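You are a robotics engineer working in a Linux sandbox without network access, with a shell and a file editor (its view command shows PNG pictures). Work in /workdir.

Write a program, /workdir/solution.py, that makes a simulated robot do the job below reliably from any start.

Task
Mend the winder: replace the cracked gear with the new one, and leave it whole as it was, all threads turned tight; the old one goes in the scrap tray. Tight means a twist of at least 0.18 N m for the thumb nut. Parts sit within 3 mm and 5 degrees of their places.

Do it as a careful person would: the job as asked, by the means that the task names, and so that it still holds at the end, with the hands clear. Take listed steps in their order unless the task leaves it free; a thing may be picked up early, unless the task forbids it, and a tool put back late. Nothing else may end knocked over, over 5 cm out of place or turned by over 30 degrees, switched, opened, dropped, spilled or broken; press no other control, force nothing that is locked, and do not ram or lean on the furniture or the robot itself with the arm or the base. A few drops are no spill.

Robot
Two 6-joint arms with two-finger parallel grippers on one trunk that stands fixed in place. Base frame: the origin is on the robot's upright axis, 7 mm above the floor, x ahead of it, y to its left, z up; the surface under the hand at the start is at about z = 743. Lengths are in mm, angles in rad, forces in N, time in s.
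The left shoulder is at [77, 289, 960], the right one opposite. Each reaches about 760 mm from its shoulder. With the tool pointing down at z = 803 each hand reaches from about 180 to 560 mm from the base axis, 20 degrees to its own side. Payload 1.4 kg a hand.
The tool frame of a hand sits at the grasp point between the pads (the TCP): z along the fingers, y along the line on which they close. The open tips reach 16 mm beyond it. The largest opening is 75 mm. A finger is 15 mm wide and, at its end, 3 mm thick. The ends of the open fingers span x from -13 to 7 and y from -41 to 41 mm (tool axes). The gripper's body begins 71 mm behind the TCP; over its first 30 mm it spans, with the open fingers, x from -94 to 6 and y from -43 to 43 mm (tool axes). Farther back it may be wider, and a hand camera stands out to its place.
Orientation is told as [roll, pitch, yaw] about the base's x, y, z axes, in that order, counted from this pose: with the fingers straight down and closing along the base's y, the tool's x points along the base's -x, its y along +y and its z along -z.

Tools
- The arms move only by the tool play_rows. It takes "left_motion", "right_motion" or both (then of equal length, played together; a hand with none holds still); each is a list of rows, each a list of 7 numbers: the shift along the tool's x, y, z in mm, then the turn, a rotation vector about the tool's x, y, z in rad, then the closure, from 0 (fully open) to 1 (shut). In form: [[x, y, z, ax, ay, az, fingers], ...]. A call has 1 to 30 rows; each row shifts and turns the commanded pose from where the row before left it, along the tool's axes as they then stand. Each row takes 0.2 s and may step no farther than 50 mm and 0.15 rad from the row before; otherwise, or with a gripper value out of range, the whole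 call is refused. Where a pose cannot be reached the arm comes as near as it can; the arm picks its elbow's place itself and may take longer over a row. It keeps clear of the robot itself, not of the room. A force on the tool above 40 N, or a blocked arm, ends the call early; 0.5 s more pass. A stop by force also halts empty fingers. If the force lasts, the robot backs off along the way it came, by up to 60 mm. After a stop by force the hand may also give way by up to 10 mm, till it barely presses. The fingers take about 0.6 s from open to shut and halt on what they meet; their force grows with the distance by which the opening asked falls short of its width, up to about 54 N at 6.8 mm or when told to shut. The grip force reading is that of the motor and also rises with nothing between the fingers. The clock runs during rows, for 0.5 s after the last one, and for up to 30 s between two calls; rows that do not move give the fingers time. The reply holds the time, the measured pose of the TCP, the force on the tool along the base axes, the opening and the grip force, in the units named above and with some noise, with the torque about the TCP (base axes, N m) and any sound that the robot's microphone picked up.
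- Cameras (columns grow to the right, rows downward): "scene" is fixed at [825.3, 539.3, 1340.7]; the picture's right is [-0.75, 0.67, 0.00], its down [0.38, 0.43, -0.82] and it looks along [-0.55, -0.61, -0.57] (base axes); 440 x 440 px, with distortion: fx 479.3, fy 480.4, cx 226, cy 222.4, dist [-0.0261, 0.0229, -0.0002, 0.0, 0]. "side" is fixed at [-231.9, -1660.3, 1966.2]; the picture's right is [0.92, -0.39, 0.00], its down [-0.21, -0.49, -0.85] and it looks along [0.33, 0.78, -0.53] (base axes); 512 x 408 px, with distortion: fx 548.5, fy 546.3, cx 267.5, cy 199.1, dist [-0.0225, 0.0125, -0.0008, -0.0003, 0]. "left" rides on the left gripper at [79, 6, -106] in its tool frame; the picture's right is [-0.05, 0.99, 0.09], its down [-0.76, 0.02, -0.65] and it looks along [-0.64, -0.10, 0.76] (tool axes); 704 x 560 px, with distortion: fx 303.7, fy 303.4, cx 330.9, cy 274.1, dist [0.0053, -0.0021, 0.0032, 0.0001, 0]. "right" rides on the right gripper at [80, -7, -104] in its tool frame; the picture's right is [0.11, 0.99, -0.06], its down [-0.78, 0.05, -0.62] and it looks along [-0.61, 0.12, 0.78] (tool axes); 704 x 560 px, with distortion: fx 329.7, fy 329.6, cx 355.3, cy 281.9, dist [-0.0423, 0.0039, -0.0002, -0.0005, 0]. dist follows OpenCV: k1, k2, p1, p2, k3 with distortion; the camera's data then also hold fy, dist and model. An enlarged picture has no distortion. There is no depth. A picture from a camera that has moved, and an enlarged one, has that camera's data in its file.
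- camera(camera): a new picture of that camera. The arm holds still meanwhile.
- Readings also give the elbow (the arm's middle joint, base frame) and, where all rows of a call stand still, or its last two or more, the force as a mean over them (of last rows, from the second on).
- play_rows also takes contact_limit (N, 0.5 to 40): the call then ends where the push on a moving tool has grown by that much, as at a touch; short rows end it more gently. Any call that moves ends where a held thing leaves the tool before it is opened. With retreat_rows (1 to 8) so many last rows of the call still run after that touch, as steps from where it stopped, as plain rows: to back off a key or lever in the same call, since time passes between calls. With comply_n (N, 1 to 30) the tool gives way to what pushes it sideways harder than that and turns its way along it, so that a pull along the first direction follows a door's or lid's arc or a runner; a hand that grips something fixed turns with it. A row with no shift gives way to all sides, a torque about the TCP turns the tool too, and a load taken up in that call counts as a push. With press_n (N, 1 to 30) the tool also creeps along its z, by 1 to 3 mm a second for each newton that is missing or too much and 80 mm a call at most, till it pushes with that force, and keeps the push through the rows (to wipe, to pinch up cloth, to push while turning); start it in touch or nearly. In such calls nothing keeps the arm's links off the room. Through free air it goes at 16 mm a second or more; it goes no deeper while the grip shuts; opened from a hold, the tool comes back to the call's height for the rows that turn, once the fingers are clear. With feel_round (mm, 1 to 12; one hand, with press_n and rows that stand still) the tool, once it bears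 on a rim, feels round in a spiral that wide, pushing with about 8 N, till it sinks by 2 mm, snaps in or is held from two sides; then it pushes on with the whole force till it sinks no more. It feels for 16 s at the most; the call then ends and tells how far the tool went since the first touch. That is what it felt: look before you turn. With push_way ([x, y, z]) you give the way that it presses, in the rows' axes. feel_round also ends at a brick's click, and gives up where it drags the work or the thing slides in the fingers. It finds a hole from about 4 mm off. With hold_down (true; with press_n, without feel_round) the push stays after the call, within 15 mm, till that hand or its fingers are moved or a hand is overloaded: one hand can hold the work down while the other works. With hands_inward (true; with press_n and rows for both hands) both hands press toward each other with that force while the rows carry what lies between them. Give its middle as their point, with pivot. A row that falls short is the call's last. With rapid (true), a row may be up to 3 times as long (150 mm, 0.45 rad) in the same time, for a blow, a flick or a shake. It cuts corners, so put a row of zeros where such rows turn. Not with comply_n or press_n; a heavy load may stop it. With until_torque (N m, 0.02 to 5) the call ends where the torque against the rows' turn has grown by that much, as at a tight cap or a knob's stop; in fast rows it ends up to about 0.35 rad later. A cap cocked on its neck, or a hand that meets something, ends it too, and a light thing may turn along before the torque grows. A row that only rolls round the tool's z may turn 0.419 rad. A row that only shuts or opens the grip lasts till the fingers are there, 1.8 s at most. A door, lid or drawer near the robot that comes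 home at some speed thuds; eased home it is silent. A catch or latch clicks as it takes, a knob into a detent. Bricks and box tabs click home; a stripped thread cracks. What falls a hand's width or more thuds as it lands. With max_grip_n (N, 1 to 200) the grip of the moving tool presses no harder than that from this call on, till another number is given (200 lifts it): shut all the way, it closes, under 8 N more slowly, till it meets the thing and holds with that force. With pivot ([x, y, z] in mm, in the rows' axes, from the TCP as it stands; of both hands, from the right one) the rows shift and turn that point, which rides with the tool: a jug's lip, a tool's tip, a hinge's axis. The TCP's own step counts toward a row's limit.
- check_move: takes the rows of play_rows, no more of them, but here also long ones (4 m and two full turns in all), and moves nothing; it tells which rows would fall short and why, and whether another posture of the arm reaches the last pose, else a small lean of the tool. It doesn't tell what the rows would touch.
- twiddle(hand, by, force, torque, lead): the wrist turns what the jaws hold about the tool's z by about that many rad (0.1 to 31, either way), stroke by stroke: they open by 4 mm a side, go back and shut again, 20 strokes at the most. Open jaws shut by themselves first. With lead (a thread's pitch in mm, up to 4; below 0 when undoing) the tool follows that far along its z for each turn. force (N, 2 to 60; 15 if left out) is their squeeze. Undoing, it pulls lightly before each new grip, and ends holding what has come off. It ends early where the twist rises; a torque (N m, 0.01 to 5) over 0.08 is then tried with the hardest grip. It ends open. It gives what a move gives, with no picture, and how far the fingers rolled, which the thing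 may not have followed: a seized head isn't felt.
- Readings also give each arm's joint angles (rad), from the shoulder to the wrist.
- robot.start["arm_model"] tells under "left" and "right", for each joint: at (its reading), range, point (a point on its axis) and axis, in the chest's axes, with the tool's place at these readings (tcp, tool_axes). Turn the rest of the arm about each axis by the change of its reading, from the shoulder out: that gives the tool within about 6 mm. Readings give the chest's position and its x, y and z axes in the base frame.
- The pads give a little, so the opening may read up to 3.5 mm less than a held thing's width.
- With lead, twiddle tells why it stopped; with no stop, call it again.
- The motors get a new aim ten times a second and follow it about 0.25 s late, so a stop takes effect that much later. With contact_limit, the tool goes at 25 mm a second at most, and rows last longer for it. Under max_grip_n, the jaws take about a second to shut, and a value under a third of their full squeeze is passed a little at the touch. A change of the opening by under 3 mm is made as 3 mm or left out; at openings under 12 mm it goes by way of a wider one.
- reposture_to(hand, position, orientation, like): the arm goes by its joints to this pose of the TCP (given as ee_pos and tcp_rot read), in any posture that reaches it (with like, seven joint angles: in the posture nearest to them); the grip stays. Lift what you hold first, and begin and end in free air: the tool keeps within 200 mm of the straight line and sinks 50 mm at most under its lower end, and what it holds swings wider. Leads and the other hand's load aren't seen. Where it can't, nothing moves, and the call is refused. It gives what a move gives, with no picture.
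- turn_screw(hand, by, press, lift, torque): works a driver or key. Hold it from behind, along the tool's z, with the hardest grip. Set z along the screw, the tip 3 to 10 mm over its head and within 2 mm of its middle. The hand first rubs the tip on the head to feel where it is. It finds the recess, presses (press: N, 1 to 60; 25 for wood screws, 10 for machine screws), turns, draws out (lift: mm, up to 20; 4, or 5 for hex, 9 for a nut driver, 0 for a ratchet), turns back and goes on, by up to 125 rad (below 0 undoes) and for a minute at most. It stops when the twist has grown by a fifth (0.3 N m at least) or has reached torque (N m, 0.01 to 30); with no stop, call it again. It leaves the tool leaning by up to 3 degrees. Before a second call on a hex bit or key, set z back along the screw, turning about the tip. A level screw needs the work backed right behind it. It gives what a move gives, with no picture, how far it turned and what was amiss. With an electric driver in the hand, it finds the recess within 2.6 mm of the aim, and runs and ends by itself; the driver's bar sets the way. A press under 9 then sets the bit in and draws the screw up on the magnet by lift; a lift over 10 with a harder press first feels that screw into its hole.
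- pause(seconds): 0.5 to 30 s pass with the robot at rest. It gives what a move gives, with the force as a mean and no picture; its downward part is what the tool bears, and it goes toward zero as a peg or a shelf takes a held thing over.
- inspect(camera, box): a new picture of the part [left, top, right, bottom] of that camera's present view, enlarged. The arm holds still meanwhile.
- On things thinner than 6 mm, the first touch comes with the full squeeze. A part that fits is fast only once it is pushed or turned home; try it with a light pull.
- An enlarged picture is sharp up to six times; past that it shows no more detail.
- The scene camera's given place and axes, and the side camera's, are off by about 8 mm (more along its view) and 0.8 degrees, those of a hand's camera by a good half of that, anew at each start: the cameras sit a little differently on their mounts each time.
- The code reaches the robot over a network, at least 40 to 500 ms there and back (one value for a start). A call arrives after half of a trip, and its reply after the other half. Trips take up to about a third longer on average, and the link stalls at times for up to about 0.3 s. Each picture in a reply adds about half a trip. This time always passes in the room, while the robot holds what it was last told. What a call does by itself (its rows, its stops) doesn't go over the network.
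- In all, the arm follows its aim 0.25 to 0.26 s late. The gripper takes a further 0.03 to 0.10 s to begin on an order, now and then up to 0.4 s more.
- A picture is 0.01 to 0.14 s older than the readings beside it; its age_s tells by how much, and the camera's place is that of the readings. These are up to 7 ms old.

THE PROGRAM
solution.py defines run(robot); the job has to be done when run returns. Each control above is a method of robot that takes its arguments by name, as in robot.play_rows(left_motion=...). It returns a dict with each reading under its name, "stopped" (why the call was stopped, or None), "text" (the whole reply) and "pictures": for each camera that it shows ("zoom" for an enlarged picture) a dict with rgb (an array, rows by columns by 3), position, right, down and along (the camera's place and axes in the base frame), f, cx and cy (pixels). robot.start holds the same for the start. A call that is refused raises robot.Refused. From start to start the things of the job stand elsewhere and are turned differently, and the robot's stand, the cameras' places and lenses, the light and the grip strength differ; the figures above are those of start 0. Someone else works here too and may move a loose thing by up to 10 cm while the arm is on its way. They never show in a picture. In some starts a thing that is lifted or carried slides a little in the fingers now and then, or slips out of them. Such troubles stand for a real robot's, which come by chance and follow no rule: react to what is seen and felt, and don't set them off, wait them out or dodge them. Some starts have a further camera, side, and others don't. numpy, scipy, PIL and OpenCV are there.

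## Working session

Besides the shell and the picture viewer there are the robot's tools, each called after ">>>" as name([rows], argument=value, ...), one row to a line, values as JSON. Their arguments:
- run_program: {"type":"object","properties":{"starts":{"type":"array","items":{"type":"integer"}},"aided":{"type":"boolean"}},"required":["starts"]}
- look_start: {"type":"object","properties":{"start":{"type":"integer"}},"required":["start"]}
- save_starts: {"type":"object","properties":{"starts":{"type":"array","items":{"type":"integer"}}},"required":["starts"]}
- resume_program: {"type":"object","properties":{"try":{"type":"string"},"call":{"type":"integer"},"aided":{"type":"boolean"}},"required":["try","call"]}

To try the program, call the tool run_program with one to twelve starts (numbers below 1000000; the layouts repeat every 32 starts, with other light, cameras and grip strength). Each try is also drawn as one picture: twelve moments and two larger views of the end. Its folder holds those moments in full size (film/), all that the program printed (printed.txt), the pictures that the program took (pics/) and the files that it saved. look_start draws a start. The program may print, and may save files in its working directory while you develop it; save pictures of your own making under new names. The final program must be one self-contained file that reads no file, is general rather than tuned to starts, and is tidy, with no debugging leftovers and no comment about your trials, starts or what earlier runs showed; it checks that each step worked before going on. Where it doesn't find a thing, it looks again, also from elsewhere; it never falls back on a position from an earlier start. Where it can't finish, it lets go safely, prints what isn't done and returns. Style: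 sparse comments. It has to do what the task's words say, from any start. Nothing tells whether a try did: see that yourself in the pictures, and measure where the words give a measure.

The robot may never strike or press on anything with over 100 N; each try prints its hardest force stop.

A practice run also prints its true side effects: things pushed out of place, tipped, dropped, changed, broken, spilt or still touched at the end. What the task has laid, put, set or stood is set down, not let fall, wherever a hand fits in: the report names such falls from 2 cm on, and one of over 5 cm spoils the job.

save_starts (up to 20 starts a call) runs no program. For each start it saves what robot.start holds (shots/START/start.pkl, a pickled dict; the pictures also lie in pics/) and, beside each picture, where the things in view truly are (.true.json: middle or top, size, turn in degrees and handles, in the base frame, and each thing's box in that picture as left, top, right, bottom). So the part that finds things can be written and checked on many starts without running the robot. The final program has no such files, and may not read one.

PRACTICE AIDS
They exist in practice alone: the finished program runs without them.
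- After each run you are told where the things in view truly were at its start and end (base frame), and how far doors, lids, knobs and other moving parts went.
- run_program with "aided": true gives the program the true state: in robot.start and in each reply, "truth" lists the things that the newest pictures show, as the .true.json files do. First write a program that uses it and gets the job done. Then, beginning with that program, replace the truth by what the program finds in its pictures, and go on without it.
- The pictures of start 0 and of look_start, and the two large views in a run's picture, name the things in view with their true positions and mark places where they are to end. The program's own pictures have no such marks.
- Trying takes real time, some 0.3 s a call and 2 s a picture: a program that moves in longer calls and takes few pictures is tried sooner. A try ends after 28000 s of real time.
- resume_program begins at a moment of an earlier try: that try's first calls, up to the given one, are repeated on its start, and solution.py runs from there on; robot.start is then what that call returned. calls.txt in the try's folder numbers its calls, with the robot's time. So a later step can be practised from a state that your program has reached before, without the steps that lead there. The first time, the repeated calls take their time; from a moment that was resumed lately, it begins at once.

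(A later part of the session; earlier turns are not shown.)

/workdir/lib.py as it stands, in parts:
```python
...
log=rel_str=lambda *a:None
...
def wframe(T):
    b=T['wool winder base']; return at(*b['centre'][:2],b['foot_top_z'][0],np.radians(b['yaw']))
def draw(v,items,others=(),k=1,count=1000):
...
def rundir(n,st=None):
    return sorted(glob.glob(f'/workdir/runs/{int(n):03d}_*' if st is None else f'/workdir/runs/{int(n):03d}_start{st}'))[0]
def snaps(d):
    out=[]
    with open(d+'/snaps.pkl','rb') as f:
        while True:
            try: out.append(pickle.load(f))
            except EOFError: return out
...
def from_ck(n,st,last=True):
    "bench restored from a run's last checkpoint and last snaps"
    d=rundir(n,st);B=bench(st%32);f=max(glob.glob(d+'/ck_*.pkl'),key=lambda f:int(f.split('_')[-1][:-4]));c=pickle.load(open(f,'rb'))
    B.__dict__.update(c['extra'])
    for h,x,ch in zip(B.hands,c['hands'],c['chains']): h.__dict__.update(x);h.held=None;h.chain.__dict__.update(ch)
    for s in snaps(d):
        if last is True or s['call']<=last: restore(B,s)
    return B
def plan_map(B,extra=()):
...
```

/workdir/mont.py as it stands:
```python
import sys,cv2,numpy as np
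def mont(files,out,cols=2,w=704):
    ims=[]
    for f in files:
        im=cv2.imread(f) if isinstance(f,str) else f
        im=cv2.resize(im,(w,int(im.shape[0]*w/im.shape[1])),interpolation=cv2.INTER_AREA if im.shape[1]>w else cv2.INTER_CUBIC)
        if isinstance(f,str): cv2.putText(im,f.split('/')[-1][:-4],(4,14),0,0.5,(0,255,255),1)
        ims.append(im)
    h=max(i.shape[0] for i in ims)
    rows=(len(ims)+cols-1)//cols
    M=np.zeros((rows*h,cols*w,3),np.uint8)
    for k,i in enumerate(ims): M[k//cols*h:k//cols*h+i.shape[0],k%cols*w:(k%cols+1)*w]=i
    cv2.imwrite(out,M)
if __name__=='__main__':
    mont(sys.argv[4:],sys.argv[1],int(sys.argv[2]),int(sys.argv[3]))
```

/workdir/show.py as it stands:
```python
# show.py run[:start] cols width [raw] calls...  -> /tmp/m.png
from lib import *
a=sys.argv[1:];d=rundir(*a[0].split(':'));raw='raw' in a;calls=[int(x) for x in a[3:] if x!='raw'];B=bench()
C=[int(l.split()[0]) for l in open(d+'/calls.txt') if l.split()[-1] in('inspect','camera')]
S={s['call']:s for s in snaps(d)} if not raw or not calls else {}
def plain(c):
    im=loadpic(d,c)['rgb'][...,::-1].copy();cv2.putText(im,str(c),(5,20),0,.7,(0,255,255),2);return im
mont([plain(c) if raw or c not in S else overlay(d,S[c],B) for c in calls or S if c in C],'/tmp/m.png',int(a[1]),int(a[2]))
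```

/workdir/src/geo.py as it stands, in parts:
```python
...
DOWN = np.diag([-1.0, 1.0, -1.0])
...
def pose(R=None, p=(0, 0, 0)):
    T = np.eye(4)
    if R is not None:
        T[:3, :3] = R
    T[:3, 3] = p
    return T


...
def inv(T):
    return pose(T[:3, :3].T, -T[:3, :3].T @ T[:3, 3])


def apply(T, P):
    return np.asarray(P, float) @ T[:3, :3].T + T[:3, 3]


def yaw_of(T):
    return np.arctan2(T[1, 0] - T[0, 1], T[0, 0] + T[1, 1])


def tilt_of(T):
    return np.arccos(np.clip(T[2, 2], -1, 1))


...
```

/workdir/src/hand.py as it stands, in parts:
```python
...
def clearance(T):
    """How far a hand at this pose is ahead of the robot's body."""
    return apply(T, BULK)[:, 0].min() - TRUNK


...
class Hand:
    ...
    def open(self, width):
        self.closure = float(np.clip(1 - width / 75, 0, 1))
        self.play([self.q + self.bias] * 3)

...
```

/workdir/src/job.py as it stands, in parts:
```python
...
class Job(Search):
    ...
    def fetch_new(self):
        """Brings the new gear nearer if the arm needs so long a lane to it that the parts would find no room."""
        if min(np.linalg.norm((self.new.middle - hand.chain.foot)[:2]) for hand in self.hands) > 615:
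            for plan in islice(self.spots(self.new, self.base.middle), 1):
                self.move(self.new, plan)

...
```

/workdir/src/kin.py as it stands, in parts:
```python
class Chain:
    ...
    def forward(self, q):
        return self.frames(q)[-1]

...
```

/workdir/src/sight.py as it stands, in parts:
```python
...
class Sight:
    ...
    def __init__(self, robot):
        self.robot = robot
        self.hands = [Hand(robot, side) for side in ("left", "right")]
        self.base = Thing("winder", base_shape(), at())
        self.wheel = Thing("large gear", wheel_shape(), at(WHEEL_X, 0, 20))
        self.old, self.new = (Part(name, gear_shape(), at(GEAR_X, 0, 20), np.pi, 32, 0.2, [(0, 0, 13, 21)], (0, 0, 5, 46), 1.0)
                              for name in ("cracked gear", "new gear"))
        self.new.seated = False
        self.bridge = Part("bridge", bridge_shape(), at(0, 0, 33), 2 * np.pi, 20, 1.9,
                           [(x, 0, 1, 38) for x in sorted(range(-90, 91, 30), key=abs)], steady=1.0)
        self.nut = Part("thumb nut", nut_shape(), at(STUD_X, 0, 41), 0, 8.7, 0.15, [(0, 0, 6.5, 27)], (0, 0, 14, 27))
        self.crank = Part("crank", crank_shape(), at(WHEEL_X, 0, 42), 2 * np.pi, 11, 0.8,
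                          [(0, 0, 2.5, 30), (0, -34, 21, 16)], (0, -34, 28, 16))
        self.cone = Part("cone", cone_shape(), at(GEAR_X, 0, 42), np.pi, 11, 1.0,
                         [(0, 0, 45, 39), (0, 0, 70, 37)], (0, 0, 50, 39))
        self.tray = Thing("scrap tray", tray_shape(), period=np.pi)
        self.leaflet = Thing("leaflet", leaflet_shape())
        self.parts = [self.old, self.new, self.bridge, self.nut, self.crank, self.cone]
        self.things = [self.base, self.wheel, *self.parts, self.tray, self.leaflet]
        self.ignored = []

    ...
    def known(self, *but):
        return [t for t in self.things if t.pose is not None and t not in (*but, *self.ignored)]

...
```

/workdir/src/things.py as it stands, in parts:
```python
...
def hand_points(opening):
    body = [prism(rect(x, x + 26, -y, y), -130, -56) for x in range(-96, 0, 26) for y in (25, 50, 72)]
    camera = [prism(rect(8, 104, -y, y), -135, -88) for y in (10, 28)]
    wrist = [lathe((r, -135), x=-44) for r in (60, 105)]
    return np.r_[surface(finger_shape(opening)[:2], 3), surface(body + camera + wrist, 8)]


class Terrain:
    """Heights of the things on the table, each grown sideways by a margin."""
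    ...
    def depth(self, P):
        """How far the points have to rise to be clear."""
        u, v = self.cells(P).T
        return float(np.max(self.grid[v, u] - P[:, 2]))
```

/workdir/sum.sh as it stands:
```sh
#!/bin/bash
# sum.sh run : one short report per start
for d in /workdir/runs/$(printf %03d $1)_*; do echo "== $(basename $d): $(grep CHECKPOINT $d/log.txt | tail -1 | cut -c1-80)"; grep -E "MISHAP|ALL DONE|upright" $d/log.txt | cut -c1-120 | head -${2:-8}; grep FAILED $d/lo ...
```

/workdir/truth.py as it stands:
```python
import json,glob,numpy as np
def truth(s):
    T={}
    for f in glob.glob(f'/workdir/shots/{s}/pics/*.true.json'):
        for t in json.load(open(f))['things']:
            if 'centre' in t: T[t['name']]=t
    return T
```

```bash
cd /workdir; ./sum.sh 34 12 | cut -c1-130; cat > lg.sh <<'E'
#!/bin/bash
# lg.sh run start from to [pattern]
grep -v LEARN /workdir/runs/$(printf %03d $1)_start$2/log.txt | awk -F'[][]' -v a=$3 -v b=$4 '$2>=a && $2<=b' | grep -E "${5:-.}" | sed -E 's/W [0-9.]+ \[[^]]*\] //; s/(M [0-9.]+) \[[^]]*\]/\1/; s/^(.*line up \[[^]]*\]).*/\1/' | cut -c1-170
E
chmod +x lg.sh; ./py - <<'E'
from lib import *
for st in (19,):
    last=None
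    for s in snaps(rundir(34,st)):
        t=s['truth'];b=t['wool winder base']['yaw']
        if 'large gear' not in s['poses'] or 'new gear' not in s['poses']: continue
        cur=(t['large gear']['yaw']-b,t['new gear']['yaw']-b)
        if last is None or np.abs(np.subtract(cur,last)).max()>1.5:
            print(s['call'],s['tag'],cur,[round(np.degrees(yaw_of(inv(s['poses']['winder'])@s['poses'][k]))) for k in ('large gear','new gear')],end='; ');last=cur
ims=[plan_map(from_ck(34,20,c)) for c in (50,330,True)]+[plan_map(from_ck(34,52,330))]
mont([i[50:400,100:500] for i in ims],'/tmp/m.png',4,480)
E
```

```text
== 034_start16: [646] CHECKPOINT take the hands clear 2045 1629.9
[646] ALL DONE
== 034_start19: [577] CHECKPOINT put back the crank 1753 1374.8
[651] MISHAP the cone doesn't go on
[704] MISHAP the cone doesn't go on
[750] MISHAP the cone doesn't go on
[789] MISHAP the cone doesn't go on
[838] MISHAP the cone doesn't go on
[877] MISHAP the cone doesn't go on
[923] MISHAP the cone doesn't go on
~~~^^^^^^^ File "solution.py", line 1939, in persist raise Trouble(mishap) from mishap <run_path>.Trouble: the cone doesn't go on
== 034_start20: [311] CHECKPOINT take off the thumb nut 1008 823.9
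[54] MISHAP the new gear isn't seen
[114] MISHAP the cone slipped from the fingers
[126] upright 1.7666708617183986 (np.float64(1.7666708617183986), np.float64(2.066670861718398))
[151] upright 1.7536200726609694 (np.float64(0.18000000000001842), np.float64(1.1536200726609713))
[375] MISHAP the cone isn't seen
", line 1726, in park raise Trouble(f"there is no room for the {thing.name}") <run_path>.Trouble: there is no room for the bridge
== 034_start51: [604] CHECKPOINT take the hands clear 1771 1398.2
[604] ALL DONE
== 034_start52: [855] CHECKPOINT take the hands clear 2397 1878.1
[381] MISHAP the fingers don't get round the new gear
[456] MISHAP the bridge slipped from the fingers
[499] MISHAP the thumb nut isn't where it was
[726] MISHAP the fingers don't get round the crank
[855] ALL DONE
== 034_start53: [609] CHECKPOINT take the hands clear 1908 1578.3
[609] ALL DONE
47 rec new gear (0.0, 11.0) [9, 12]; 303 new gear (0.0, 0.0) [9, 1]; 571 crank (9.0, -23.0) [9, 3]; 619 cone (8.0, -21.0) [9, 5]; 637 cone (7.0, -17.0) [8, 8]; 651 cone (6.0, -14.0) [7, 11]; 666 cone (5.0, -12.0) [6, 14]; 683 cone (3.0, -6.0) [4, 20]; 704 cone (2.0, -4.0) [3, 22]; 733 cone (1.0, -2.0) [2, 24]; 750 cone (0.0, 2.0) [1, 28]; 775 cone (-1.0, 6.0) [-1, 32]; 797 cone (-2.0, 8.0) [-1, 34]; 800 cone (-3.0, 10.0) [-2, 35]; 823 cone (-3.0, 12.0) [-3, 37]; 849 cone (-4.0, 15.0) [-4, 41]; 860 cone (-5.0, 17.0) [-5, 43]; 877 cone (-6.0, 20.0) [-6, 46]; 891 cone (-7.0, 22.0) [-6, 46]; 907 cone (-8.0, 27.0) [-8, 46]; 923 cone (-13.0, 39.0) [-8, 46]; Traceback (most recent call last):
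  File "<stdin>", line 10, in <module>
  File "/workdir/lib.py", line 53, in from_ck
    d=rundir(n,st);B=bench(st%32);f=max(glob.glob(d+'/ck_*.pkl'),key=lambda f:int(f.split('_')[-1][:-4]));c=pickle.load(open(f,'rb'))
                     ~~~~~^^^^^^^
  File "/workdir/lib.py", line 37, in bench
    r=_R();r.start=pickle.load(open(f'/workdir/shots/{st}/start.pkl','rb'));return (cls or Job)(r)
                               ~~~~^^^^^^^^^^^^^^^^^^^^^^^^^^^^^^^^^^^^^^^
FileNotFoundError: [Errno 2] No such file or directory: '/workdir/shots/20/start.pkl'
```

View /tmp/m.png

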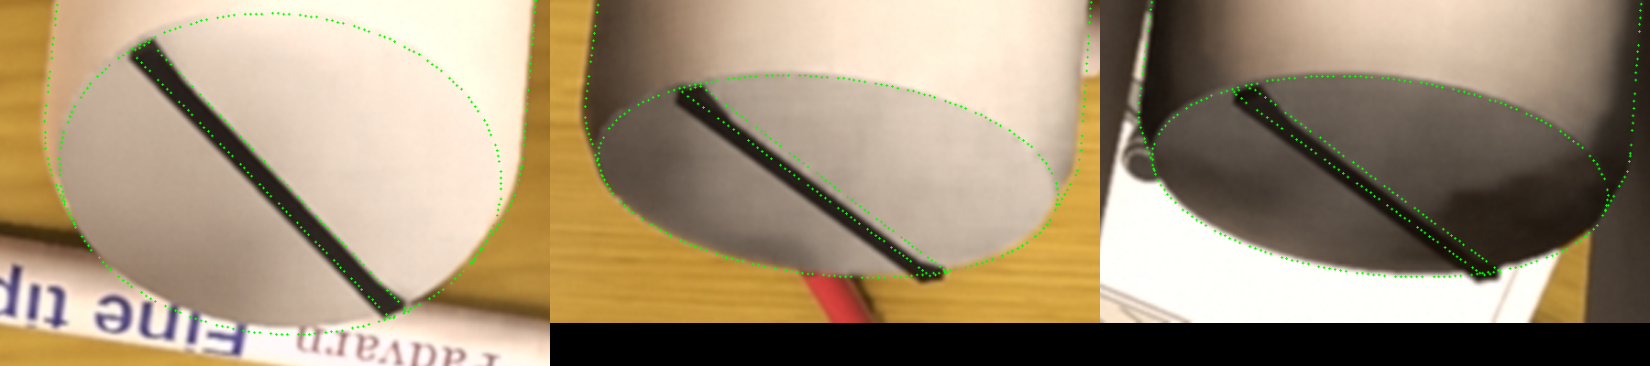

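>>> save_starts(starts=[16,17,18,19,20,21])

```text
shots/16: start.pkl, pics/000_scene.true.json, pics/000_right.true.json, pics/000_left.true.json, pics/000_side.true.json
shots/17: start.pkl, pics/000_scene.true.json, pics/000_right.true.json, pics/000_left.true.json, pics/000_side.true.json
shots/18: start.pkl, pics/000_scene.true.json, pics/000_right.true.json, pics/000_left.true.json, pics/000_side.true.json
shots/19: start.pkl, pics/000_scene.true.json, pics/000_right.true.json, pics/000_left.true.json, pics/000_side.true.json
shots/20: start.pkl, pics/000_scene.true.json, pics/000_right.true.json, pics/000_left.true.json, pics/000_side.true.json
shots/21: start.pkl, pics/000_scene.true.json, pics/000_right.true.json, pics/000_left.true.json, pics/000_side.true.json
```

```bash
cd /workdir && ./py - <<'E'
from lib import *
ims=[plan_map(from_ck(34,20,c)) for c in (50,311,True)]+[plan_map(from_ck(34,52,370))]
mont([np.ascontiguousarray(i[30:400,80:450]) for i in ims],'/tmp/m.png',4,480)
E
./lg.sh 34 52 0 900 "TEXT|MISHAP" | head -20
```

```text
[381] MISHAP the fingers don't get round the new gear
[456] TEXT play_rows ['stopped in row 7 (left hand): the held thing left the tool; the commanded pose is now the measured one']
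[456] MISHAP the bridge slipped from the fingers
[499] MISHAP the thumb nut isn't where it was
[665] TEXT play_rows ['stopped in row 9 (left hand): the torque grew by the amount asked; the commanded pose is now the measured one']
[726] MISHAP the fingers don't get round the crank
[742] TEXT play_rows ['stops so far: 1, the hardest at 40 N', 'stopped in row 4 (left hand): the force on the tool passed its limit at 40 N (the readings are from after t
[744] TEXT play_rows ['stops so far: 1, the hardest at 40 N']
[745] TEXT play_rows ['stops so far: 1, the hardest at 40 N']
[747] TEXT play_rows ['stops so far: 1, the hardest at 40 N']
[748] TEXT play_rows ['stops so far: 1, the hardest at 40 N']
[750] TEXT play_rows ['stops so far: 1, the hardest at 40 N']
[751] TEXT play_rows ['stops so far: 1, the hardest at 40 N']
[753] TEXT play_rows ['stops so far: 1, the hardest at 40 N']
[754] TEXT reposture_to ['stops so far: 1, the hardest at 40 N']
[755] TEXT play_rows ['stops so far: 1, the hardest at 40 N']
[757] TEXT play_rows ['stops so far: 1, the hardest at 40 N']
[758] TEXT play_rows ['stops so far: 1, the hardest at 40 N']
[760] TEXT play_rows ['stops so far: 1, the hardest at 40 N']
[761] TEXT play_rows ['stops so far: 1, the hardest at 40 N']
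```

View /tmp/m.png

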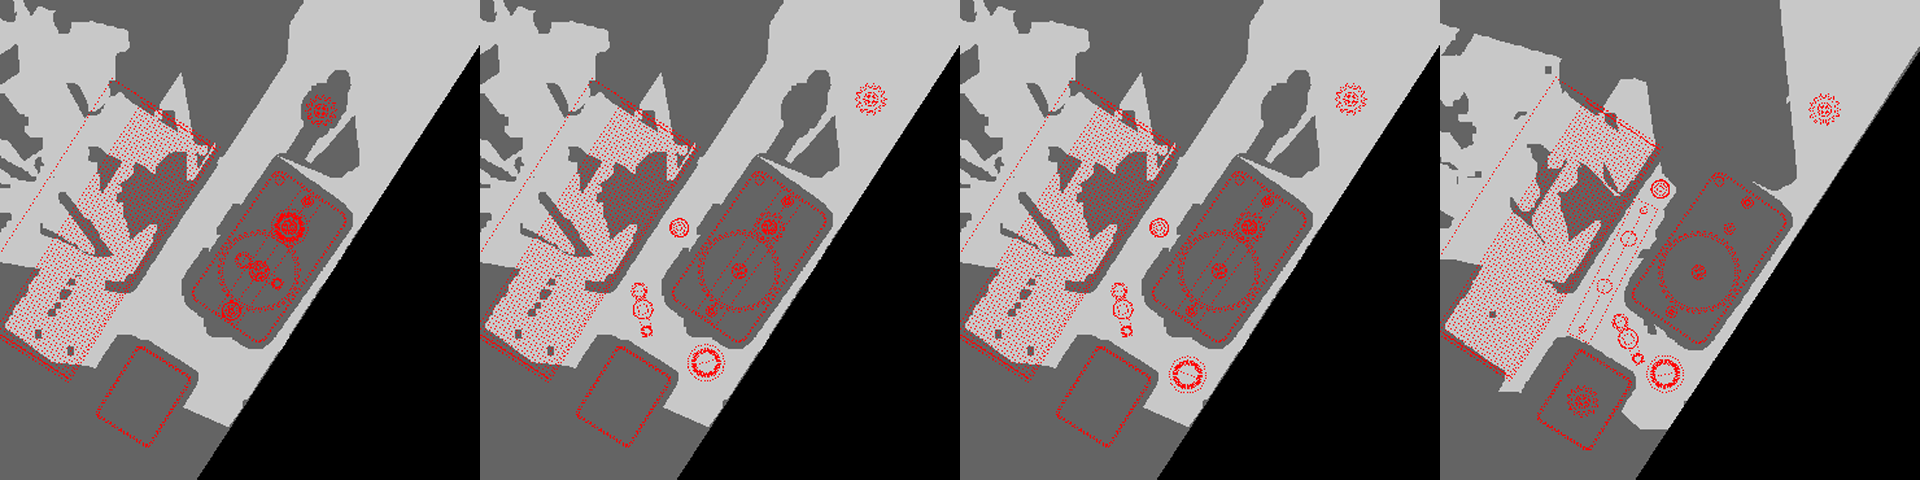

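```bash
cd /workdir && ./lg.sh 34 52 705 752 "LOOK.*crank|miss|lift|stopped" | cut -c1-150; ./lg.sh 34 52 360 400 "miss|lift"; grep -m1 "force on the tool passed" runs/034_start52/log.txt | cut -c150-500; ./py show.py 34:52 4 450 720 738 740 743 746
```

```text
[708] LOOK left crank False M 0.16 [-173.5 30.9 1.5] y-29.4 t0.3 TRUE [-162 20 0] y-29 t0
[709] LOOK left crank True M 0.67 [-162.7 21.3 0.2] y-29.3 t0.2 TRUE [-162 20 0] y-29 t0
[709] reach miss [-2.67 13.49 49.73 -0.41 0.19 -0.14]
[712] LOOK left crank True M 0.62 [-161.9 19.8 0.1] y-29.4 t0.2 TRUE [-162 20 0] y-29 t0
[712] reach miss [-1.32 2.95 10.38 0.15 0.35 0.1 ]
[715] LOOK left crank True M 0.62 [-161.8 19.5 -0.1] y-29.4 t0.1 TRUE [-162 20 0] y-29 t0
[715] reach miss [-3.19 4.05 9.05 0.59 1.05 -0.23]
[718] LOOK left crank True M 0.61 [-162.1 19.9 0.2] y-29.3 t0.2 TRUE [-162 20 0] y-29 t0
[718] reach miss [-7.84 -3.88 9.28 -1.38 1.57 -0.63]
[721] LOOK left crank True M 0.61 [-162. 21.6 -0. ] y-29.1 t0.4 TRUE [-162 20 0] y-29 t0
[721] reach miss [-13.77 -6.34 4.4 -1.56 2.68 -0.7 ]
[724] LOOK left crank True M 0.58 [-162.3 22.1 0. ] y-29.0 t0.5 TRUE [-162 20 0] y-29 t0
[724] reach miss [-12.4 -6.64 5.87 -2.07 3.05 -1.13]
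[733] LOOK left crank True M 0.71 [-163.6 22.8 -1. ] y-28.9 t0.4 TRUE [-162 20 0] y-29 t0
[737] LOOK left crank True M 0.69 [-164.3 20.9 0.1] y-29.1 t0.2 TRUE [-162 20 0] y-29 t0
[737] reach miss [-3.63 0.5 31.71 0.19 1.17 -0.03]
[740] LOOK left crank True M 0.65 [-162.7 25.8 -0. ] y-28.1 t0.2 TRUE [-163 26 0] y-28 t0
[740] reach miss [-13.26 2.9 -1.61 2.42 2.17 -0.22]
[742] TEXT play_rows ['stops so far: 1, the hardest at 40 N', 'stopped in row 4 (left hand): the force on the tool passed its limit at 40 N (the readi
[743] LOOK left crank True M 0.67 [-163.9 26.7 -0.1] y-27.9 t0.2 TRUE [-163 26 0] y-28 t0
[743] reach miss [-1.96 -1.71 -2.75 0.25 0.74 -0.75]
[746] LOOK left crank True M 0.66 [-163.3 26.9 -0.2] y-28.0 t0.2 TRUE [-163 26 0] y-28 t0
[746] reach miss [-4.87 0.29 -2.72 0.08 1.07 0.02]
[749] LOOK left crank True M 0.67 [-163.3 26.9 -0.3] y-27.9 t0.2 TRUE [-163 26 0] y-28 t0
[749] reach miss [-1.12 1.28 -2.66 0.5 0.51 -0.29]
[751] lift 0 [-2.51 0.54 0.23 0.02 0.18 -0. ]
[752] LOOK left crank True M 0.71 [-161.1 29. 17.9] y-30.5 t0.3 TRUE [-160 28 18] y-31 t0
[364] reach miss [-4.8 0.41 34.15 0.17 -0.35 -0.61]
[367] reach miss [4.94 -0.98 4.12 0.27 -0.8 0.09]
[370] reach miss [-1. -0.23 -6.22 0.41 -0.49 0.81]
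[373] reach miss [-6.27 -2.2 -5.58 -0.65 1.03 -0.25]
[376] reach miss [-2.39 -3.69 -1.47 -0.24 0.68 0.26]
[379] reach miss [3.99 2.07 9.48 0.67 -1.19 0.05]
[393] reach miss [7.62 9.68 38.08 -0.2 -0.48 0.34]
[396] reach miss [3.75 -1.62 1.15 -0.17 -0.21 -0.5 ]
[399] reach miss [2.95 2.17 5.93 0.33 -0.64 0.23]
ings are from after the stop); the commanded pose is now the measured one']
```

View /tmp/m.png

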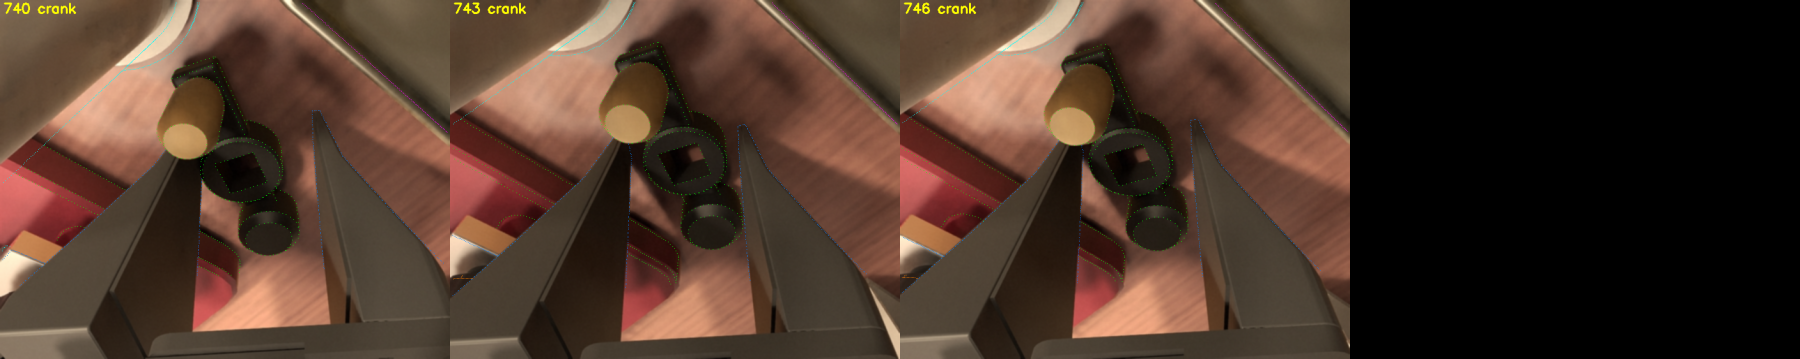

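```bash
cd /workdir && grep LEARN runs/034_start52/log.txt | awk -F'[][]' '($2>=690 && $2<=750) || ($2>=364 && $2<=380)' | sed -E 's/LEARN //; s/\.([] ])/\1/g' | cut -c1-150; ./py - <<'E'
from lib import *
B=from_ck(34,52,712);h=B.hands[0]
print(h.pose[:3,3],np.degrees(tilt_of(h.pose@pose(DOWN))),clearance(h.chain.forward(h.q)),h.q)
for t in B.known(B.crank):
    print(t.name,[round(Terrain([t],0,m).depth(apply(h.pose,hand_points(42)))) for m in (0,6)],end='; ')
E
```

```text
[365] right [0.37 -0.36 0.38 -0.68 0.02 -0.05] [-1 -1 -1 1 -1 -1] [-19 51 -103 60 -5 -1] [2 15 25 -19 -2 -2] [-5 -46 -23 25 -17 -15]
[366] right [0.38 -0.32 0.45 -0.79 0.03 -0.04] [1 1 1 -1 1 1] [16 46 100 -125 12 12] [1 -17 45 -13 0 -4] [10 38 8 -23 21 13]
[368] right [0.37 -0.33 0.42 -0.75 0.01 -0.06] [-1 -1 -1 1 -1 -1] [-9 -19 0 33 -17 -20] [-4 -15 21 -4 3 -2] [-3 -46 -12 15 -18 -17]
[369] right [0.39 -0.32 0.44 -0.78 0.03 -0.04] [1 1 1 -1 1 1] [10 -1 42 -39 17 12] [-0 -5 -18 34 -3 4] [10 27 19 -32 21 10]
[371] right [0.38 -0.3 0.36 -0.72 0 -0.07] [-1 -1 -1 1 -1 -1] [-12 6 -95 96 -26 -25] [2 30 -45 27 -0 5] [-6 -57 -12 12 -17 -18]
[372] right [0.39 -0.29 0.38 -0.75 0.02 -0.06] [1 1 1 -1 1 1] [16 44 -20 -9 14 19] [-1 5 -22 -2 5 0] [10 27 8 -22 19 13]
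[374] right [0.38 -0.3 0.34 -0.71 0 -0.07] [-1 -1 -1 1 -1 -1] [-16 1 -70 45 -7 -11] [1 28 -11 7 -1 -0] [-4 -57 -23 22 -17 -14]
[375] right [0.39 -0.28 0.36 -0.74 0.02 -0.06] [1 1 1 -1 1 1] [15 42 15 -29 13 14] [1 -5 9 -15 -2 -2] [9 31 8 -23 23 13]
[377] right [0.38 -0.28 0.31 -0.69 -0 -0.08] [-1 -1 -1 1 -1 -1] [-9 -6 -46 34 -20 -21] [-2 37 -1 3 -3 -1] [-3 -57 -31 27 -18 -14]
[378] right [0.4 -0.27 0.33 -0.73 0.01 -0.06] [1 1 1 -1 1 1] [12 51 27 -35 11 13] [1 16 -6 15 -2 -0] [10 27 14 -34 21 12]
[380] right [0.38 -0.28 0.3 -0.69 -0 -0.08] [-1 -1 -1 1 -1 -1] [-14 0 -29 48 -17 -13] [3 4 25 -5 3 0] [-5 -47 -31 30 -20 -15]
[696] left [-0.24 -1.2 1.79 -0.52 -0.02 1.43] [-1 -1 -1 1 -1 -1] [-8 -4 -54 84 -3 -2] [-8 -4 -0 1 3 8] [-2 -23 -18 17 -22 -20]
[697] left [-0.23 -1.17 1.81 -0.57 -0.01 1.44] [1 1 1 -1 1 1] [6 23 18 -45 17 22] [-2 -0 5 -6 2 10] [9 25 8 -16 22 4]
[699] left [-0.23 -1.27 1.7 -0.35 -0.01 1.43] [0 -1 -1 1 0 -0] [0 -103 -101 204 0 -0] [-2 -1 2 -3 1 2] [-0 -26 -18 18 2 -2]
[710] left [-0.24 -1.35 2.01 -0.74 -0 0.13] [-1 -1 -1 1 -1 -1] [-64 15 -20 3 1 37] [1 3 -3 2 -3 6] [-8 -24 -17 16 -20 -15]
[711] left [-0.23 -1.21 2.08 -0.96 0.01 0.14] [1 1 1 -1 1 1] [15 149 64 -212 11 20] [-2 32 12 -52 -2 3] [7 22 11 -20 23 11]
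[713] left [-0.25 -1.24 2.06 -0.9 0 0.13] [-1 -1 -1 1 -1 -1] [-22 -4 -5 1 -14 -7] [-14 -2 0 -10 -13 3] [-7 -24 -20 17 -20 -15]
[714] left [-0.24 -1.2 2.08 -0.95 0.02 0.15] [1 1 1 -1 1 1] [-0 37 14 -61 1 17] [-8 26 12 -56 -3 13] [6 32 19 -30 21 13]
[716] left [-0.25 -1.24 2.06 -0.9 0 0.14] [-1 -1 -1 1 -1 -1] [-22 -13 -1 -8 -19 -2] [3 8 -4 -10 -3 9] [-17 -25 -19 11 -29 -13]
[717] left [-0.24 -1.2 2.08 -0.95 0.01 0.15] [1 1 1 -1 1 1] [17 47 10 -62 11 23] [-0 33 3 -58 31 5] [6 43 28 -41 20 21]
[719] left [-0.25 -1.24 2.06 -0.9 0 0.14] [-1 -1 -1 1 -1 -1] [-12 -5 -11 -6 16 -9] [9 -7 7 -25 11 -2] [-15 -20 -22 11 -31 -6]
[720] left [-0.24 -1.21 2.08 -0.95 0.02 0.15] [1 1 1 -1 1 1] [23 32 21 -76 25 12] [7 17 -6 -50 35 -6] [5 53 30 -51 30 25]
[722] left [-0.25 -1.24 2.06 -0.9 0.01 0.14] [-1 -1 -1 1 -1 -1] [-3 -20 -20 -1 23 -18] [6 -8 -0 -22 15 -2] [-9 -24 -18 11 -31 -8]
[723] left [-0.23 -1.2 2.08 -0.95 0.02 0.15] [1 1 1 -1 1 1] [20 31 14 -73 29 12] [4 16 5 -65 47 8] [10 64 26 -62 41 21]
[725] left [-0.24 -1.24 2.06 -0.9 0.01 0.14] [-1 -1 -1 1 -1 -1] [-8 -23 -8 -15 34 -6] [2 9 -7 -8 -2 -5] [-5 -30 -18 11 -31 -9]
[726] left [-0.23 -1.2 2.08 -0.96 0.02 0.15] [1 1 1 -1 1 1] [16 47 7 -59 12 9] [-5 28 10 -61 35 6] [14 74 30 -72 51 27]
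[727] left [-0.23 -1.46 1.9 -0.51 -0.01 0.14] [0 -1 -1 1 -0 -0] [0 -224 -164 388 -0 -0] [1 -9 0 22 -2 -3] [3 -24 -23 9 15 9]
[729] left [-0.18 -1.3 1.73 -0.33 0.03 0.38] [0 -1 -1 1 0 -0] [0 -26 -33 59 0 -0] [0 -8 4 19 -4 -3] [3 -36 -22 14 15 9]
[738] left [-0.19 -1.18 1.89 -0.64 -0.02 0.35] [-1 -1 -1 1 -1 -1] [-14 -6 5 -19 -14 -14] [-4 13 4 -8 14 3] [-4 -34 -20 19 -31 -13]
[739] left [-0.18 -1.09 1.92 -0.76 -0 0.36] [1 1 1 -1 1 1] [10 101 38 -130 28 17] [-1 -8 -6 -25 -30 -13] [10 82 37 -71 62 31]
[741] left [-0.18 -1.12 1.9 -0.71 -0.03 0.35] [-1 -1 -1 1 -1 -1] [3 -36 -30 19 -50 -28] [1 -5 8 3 -0 -1] [-7 -25 -20 14 -21 -11]
[744] left [-0.17 -1.12 1.9 -0.71 -0.02 0.35] [-1 -1 -1 1 -1 -1] [-5 -49 -9 41 -16 -10] [-2 6 -3 -1 -2 1] [-7 -28 -14 15 -21 -12]
[745] left [-0.16 -1.09 1.91 -0.76 -0.01 0.36] [1 1 1 -1 1 1] [12 41 11 -47 12 15] [2 -11 -3 -3 -0 -1] [9 77 32 -75 51 21]
[747] left [-0.17 -1.12 1.9 -0.72 -0.02 0.35] [-1 -1 -1 1 -1 -1] [-13 -44 -19 41 -13 -15] [-0 -3 -0 5 -5 5] [-9 -24 -16 14 -22 -12]
[748] left [-0.16 -1.09 1.91 -0.76 -0.01 0.36] [1 1 1 -1 1 1] [14 32 14 -40 9 19] [1 -12 3 1 -7 2] [11 70 30 -75 51 21]
[315.53 235.91 779.15] 8.35038899702612 30.0731804787834 [-0.23 -1.24  2.07 -0.9   0.02  0.14]
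winder [-34, -30]; large gear [-59, -53]; cracked gear [-762, -762]; new gear [-762, -762]; bridge [-18, -11]; thumb nut [-6, 4]; cone [-22, -21]; scrap tray [-76, -76]; leaflet [-762, -762]; 
```

```bash
cd /workdir && ./py - <<'E'
import re,glob,numpy as np
R=[];W=[]
for f in glob.glob('runs/03[124]_*/log.txt'):
    for l in open(f):
        if 'LEARN' in l:
            g=re.findall(r'\[([^]]*)\]',l);q,way,d,s,lead=[np.array(x.split(),float) for x in g[1:]]
            m=(np.abs(way)==1)*(way*d>0);R.append((way*s*m).max());W.append((f[5:17],g[0],int((way*s*m).argmax())+1,int(R[-1])))
R=np.array(R);print(len(R),np.histogram(R,[0,10,15,20,25,30,35,40,50,999])[0])
print([w for w in W if w[3]>=33][:60])
E
```

```text
3665 [3069  361  111   47   23   15   11   11   13]
[('032_start271', '301', 3, 37), ('032_start271', '318', 3, 36), ('032_start271', '321', 3, 36), ('032_start271', '514', 2, 33), ('032_start271', '529', 3, 42), ('031_start205', '574', 3, 153), ('031_start205', '598', 2, 35), ('031_start205', '599', 3, 65), ('031_start205', '602', 3, 58), ('031_start205', '605', 3, 48), ('031_start205', '608', 3, 40), ('031_start205', '618', 4, 34), ('031_start205', '677', 3, 34), ('034_start19/', '292', 3, 33), ('034_start19/', '338', 3, 42), ('032_start207', '319', 3, 33), ('032_start258', '560', 3, 47), ('032_start258', '563', 3, 37), ('032_start264', '538', 3, 38), ('031_start204', '408', 4, 36), ('032_start205', '534', 3, 59), ('032_start205', '537', 3, 38), ('034_start16/', '563', 3, 44), ('034_start16/', '566', 3, 38), ('032_start265', '435', 3, 51), ('032_start265', '438', 3, 40), ('032_start265', '441', 3, 34), ('032_start265', '571', 3, 38), ('032_start268', '561', 3, 71), ('032_start268', '564', 3, 50), ('032_start268', '567', 3, 40), ('034_start52/', '366', 3, 45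), ('034_start52/', '371', 3, 45), ('034_start52/', '711', 4, 52), ('034_start52/', '714', 4, 56), ('034_start52/', '717', 4, 58), ('034_start52/', '720', 4, 50), ('034_start52/', '723', 4, 65), ('034_start52/', '726', 4, 61), ('031_start227', '312', 3, 46), ('031_start230', '256', 3, 38)]
```

```bash
cd /workdir && wc -l src/*.py && cat build.sh
```

```text
    82 src/dev.py
    81 src/geo.py
   219 src/hand.py
   449 src/job.py
    64 src/kin.py
    77 src/mesh.py
   251 src/plan.py
   279 src/search.py
    78 src/shapes.py
   193 src/sight.py
    83 src/things.py
   196 src/view.py
  2052 total
#!/bin/bash
# build.sh            -> final program (log lines stripped);  build.sh exp/x.py -> dev build with that run()
cd /workdir/src
cat geo.py kin.py mesh.py view.py shapes.py hand.py things.py sight.py plan.py search.py job.py > ../solution.py
cd ..
if [ -n "$1" ]; then cat src/dev.py "$@" >> solution.py; else sed -i -E '/^ +log\(/d' solution.py; fi
python3 -m py_compile solution.py && wc -l solution.py
```

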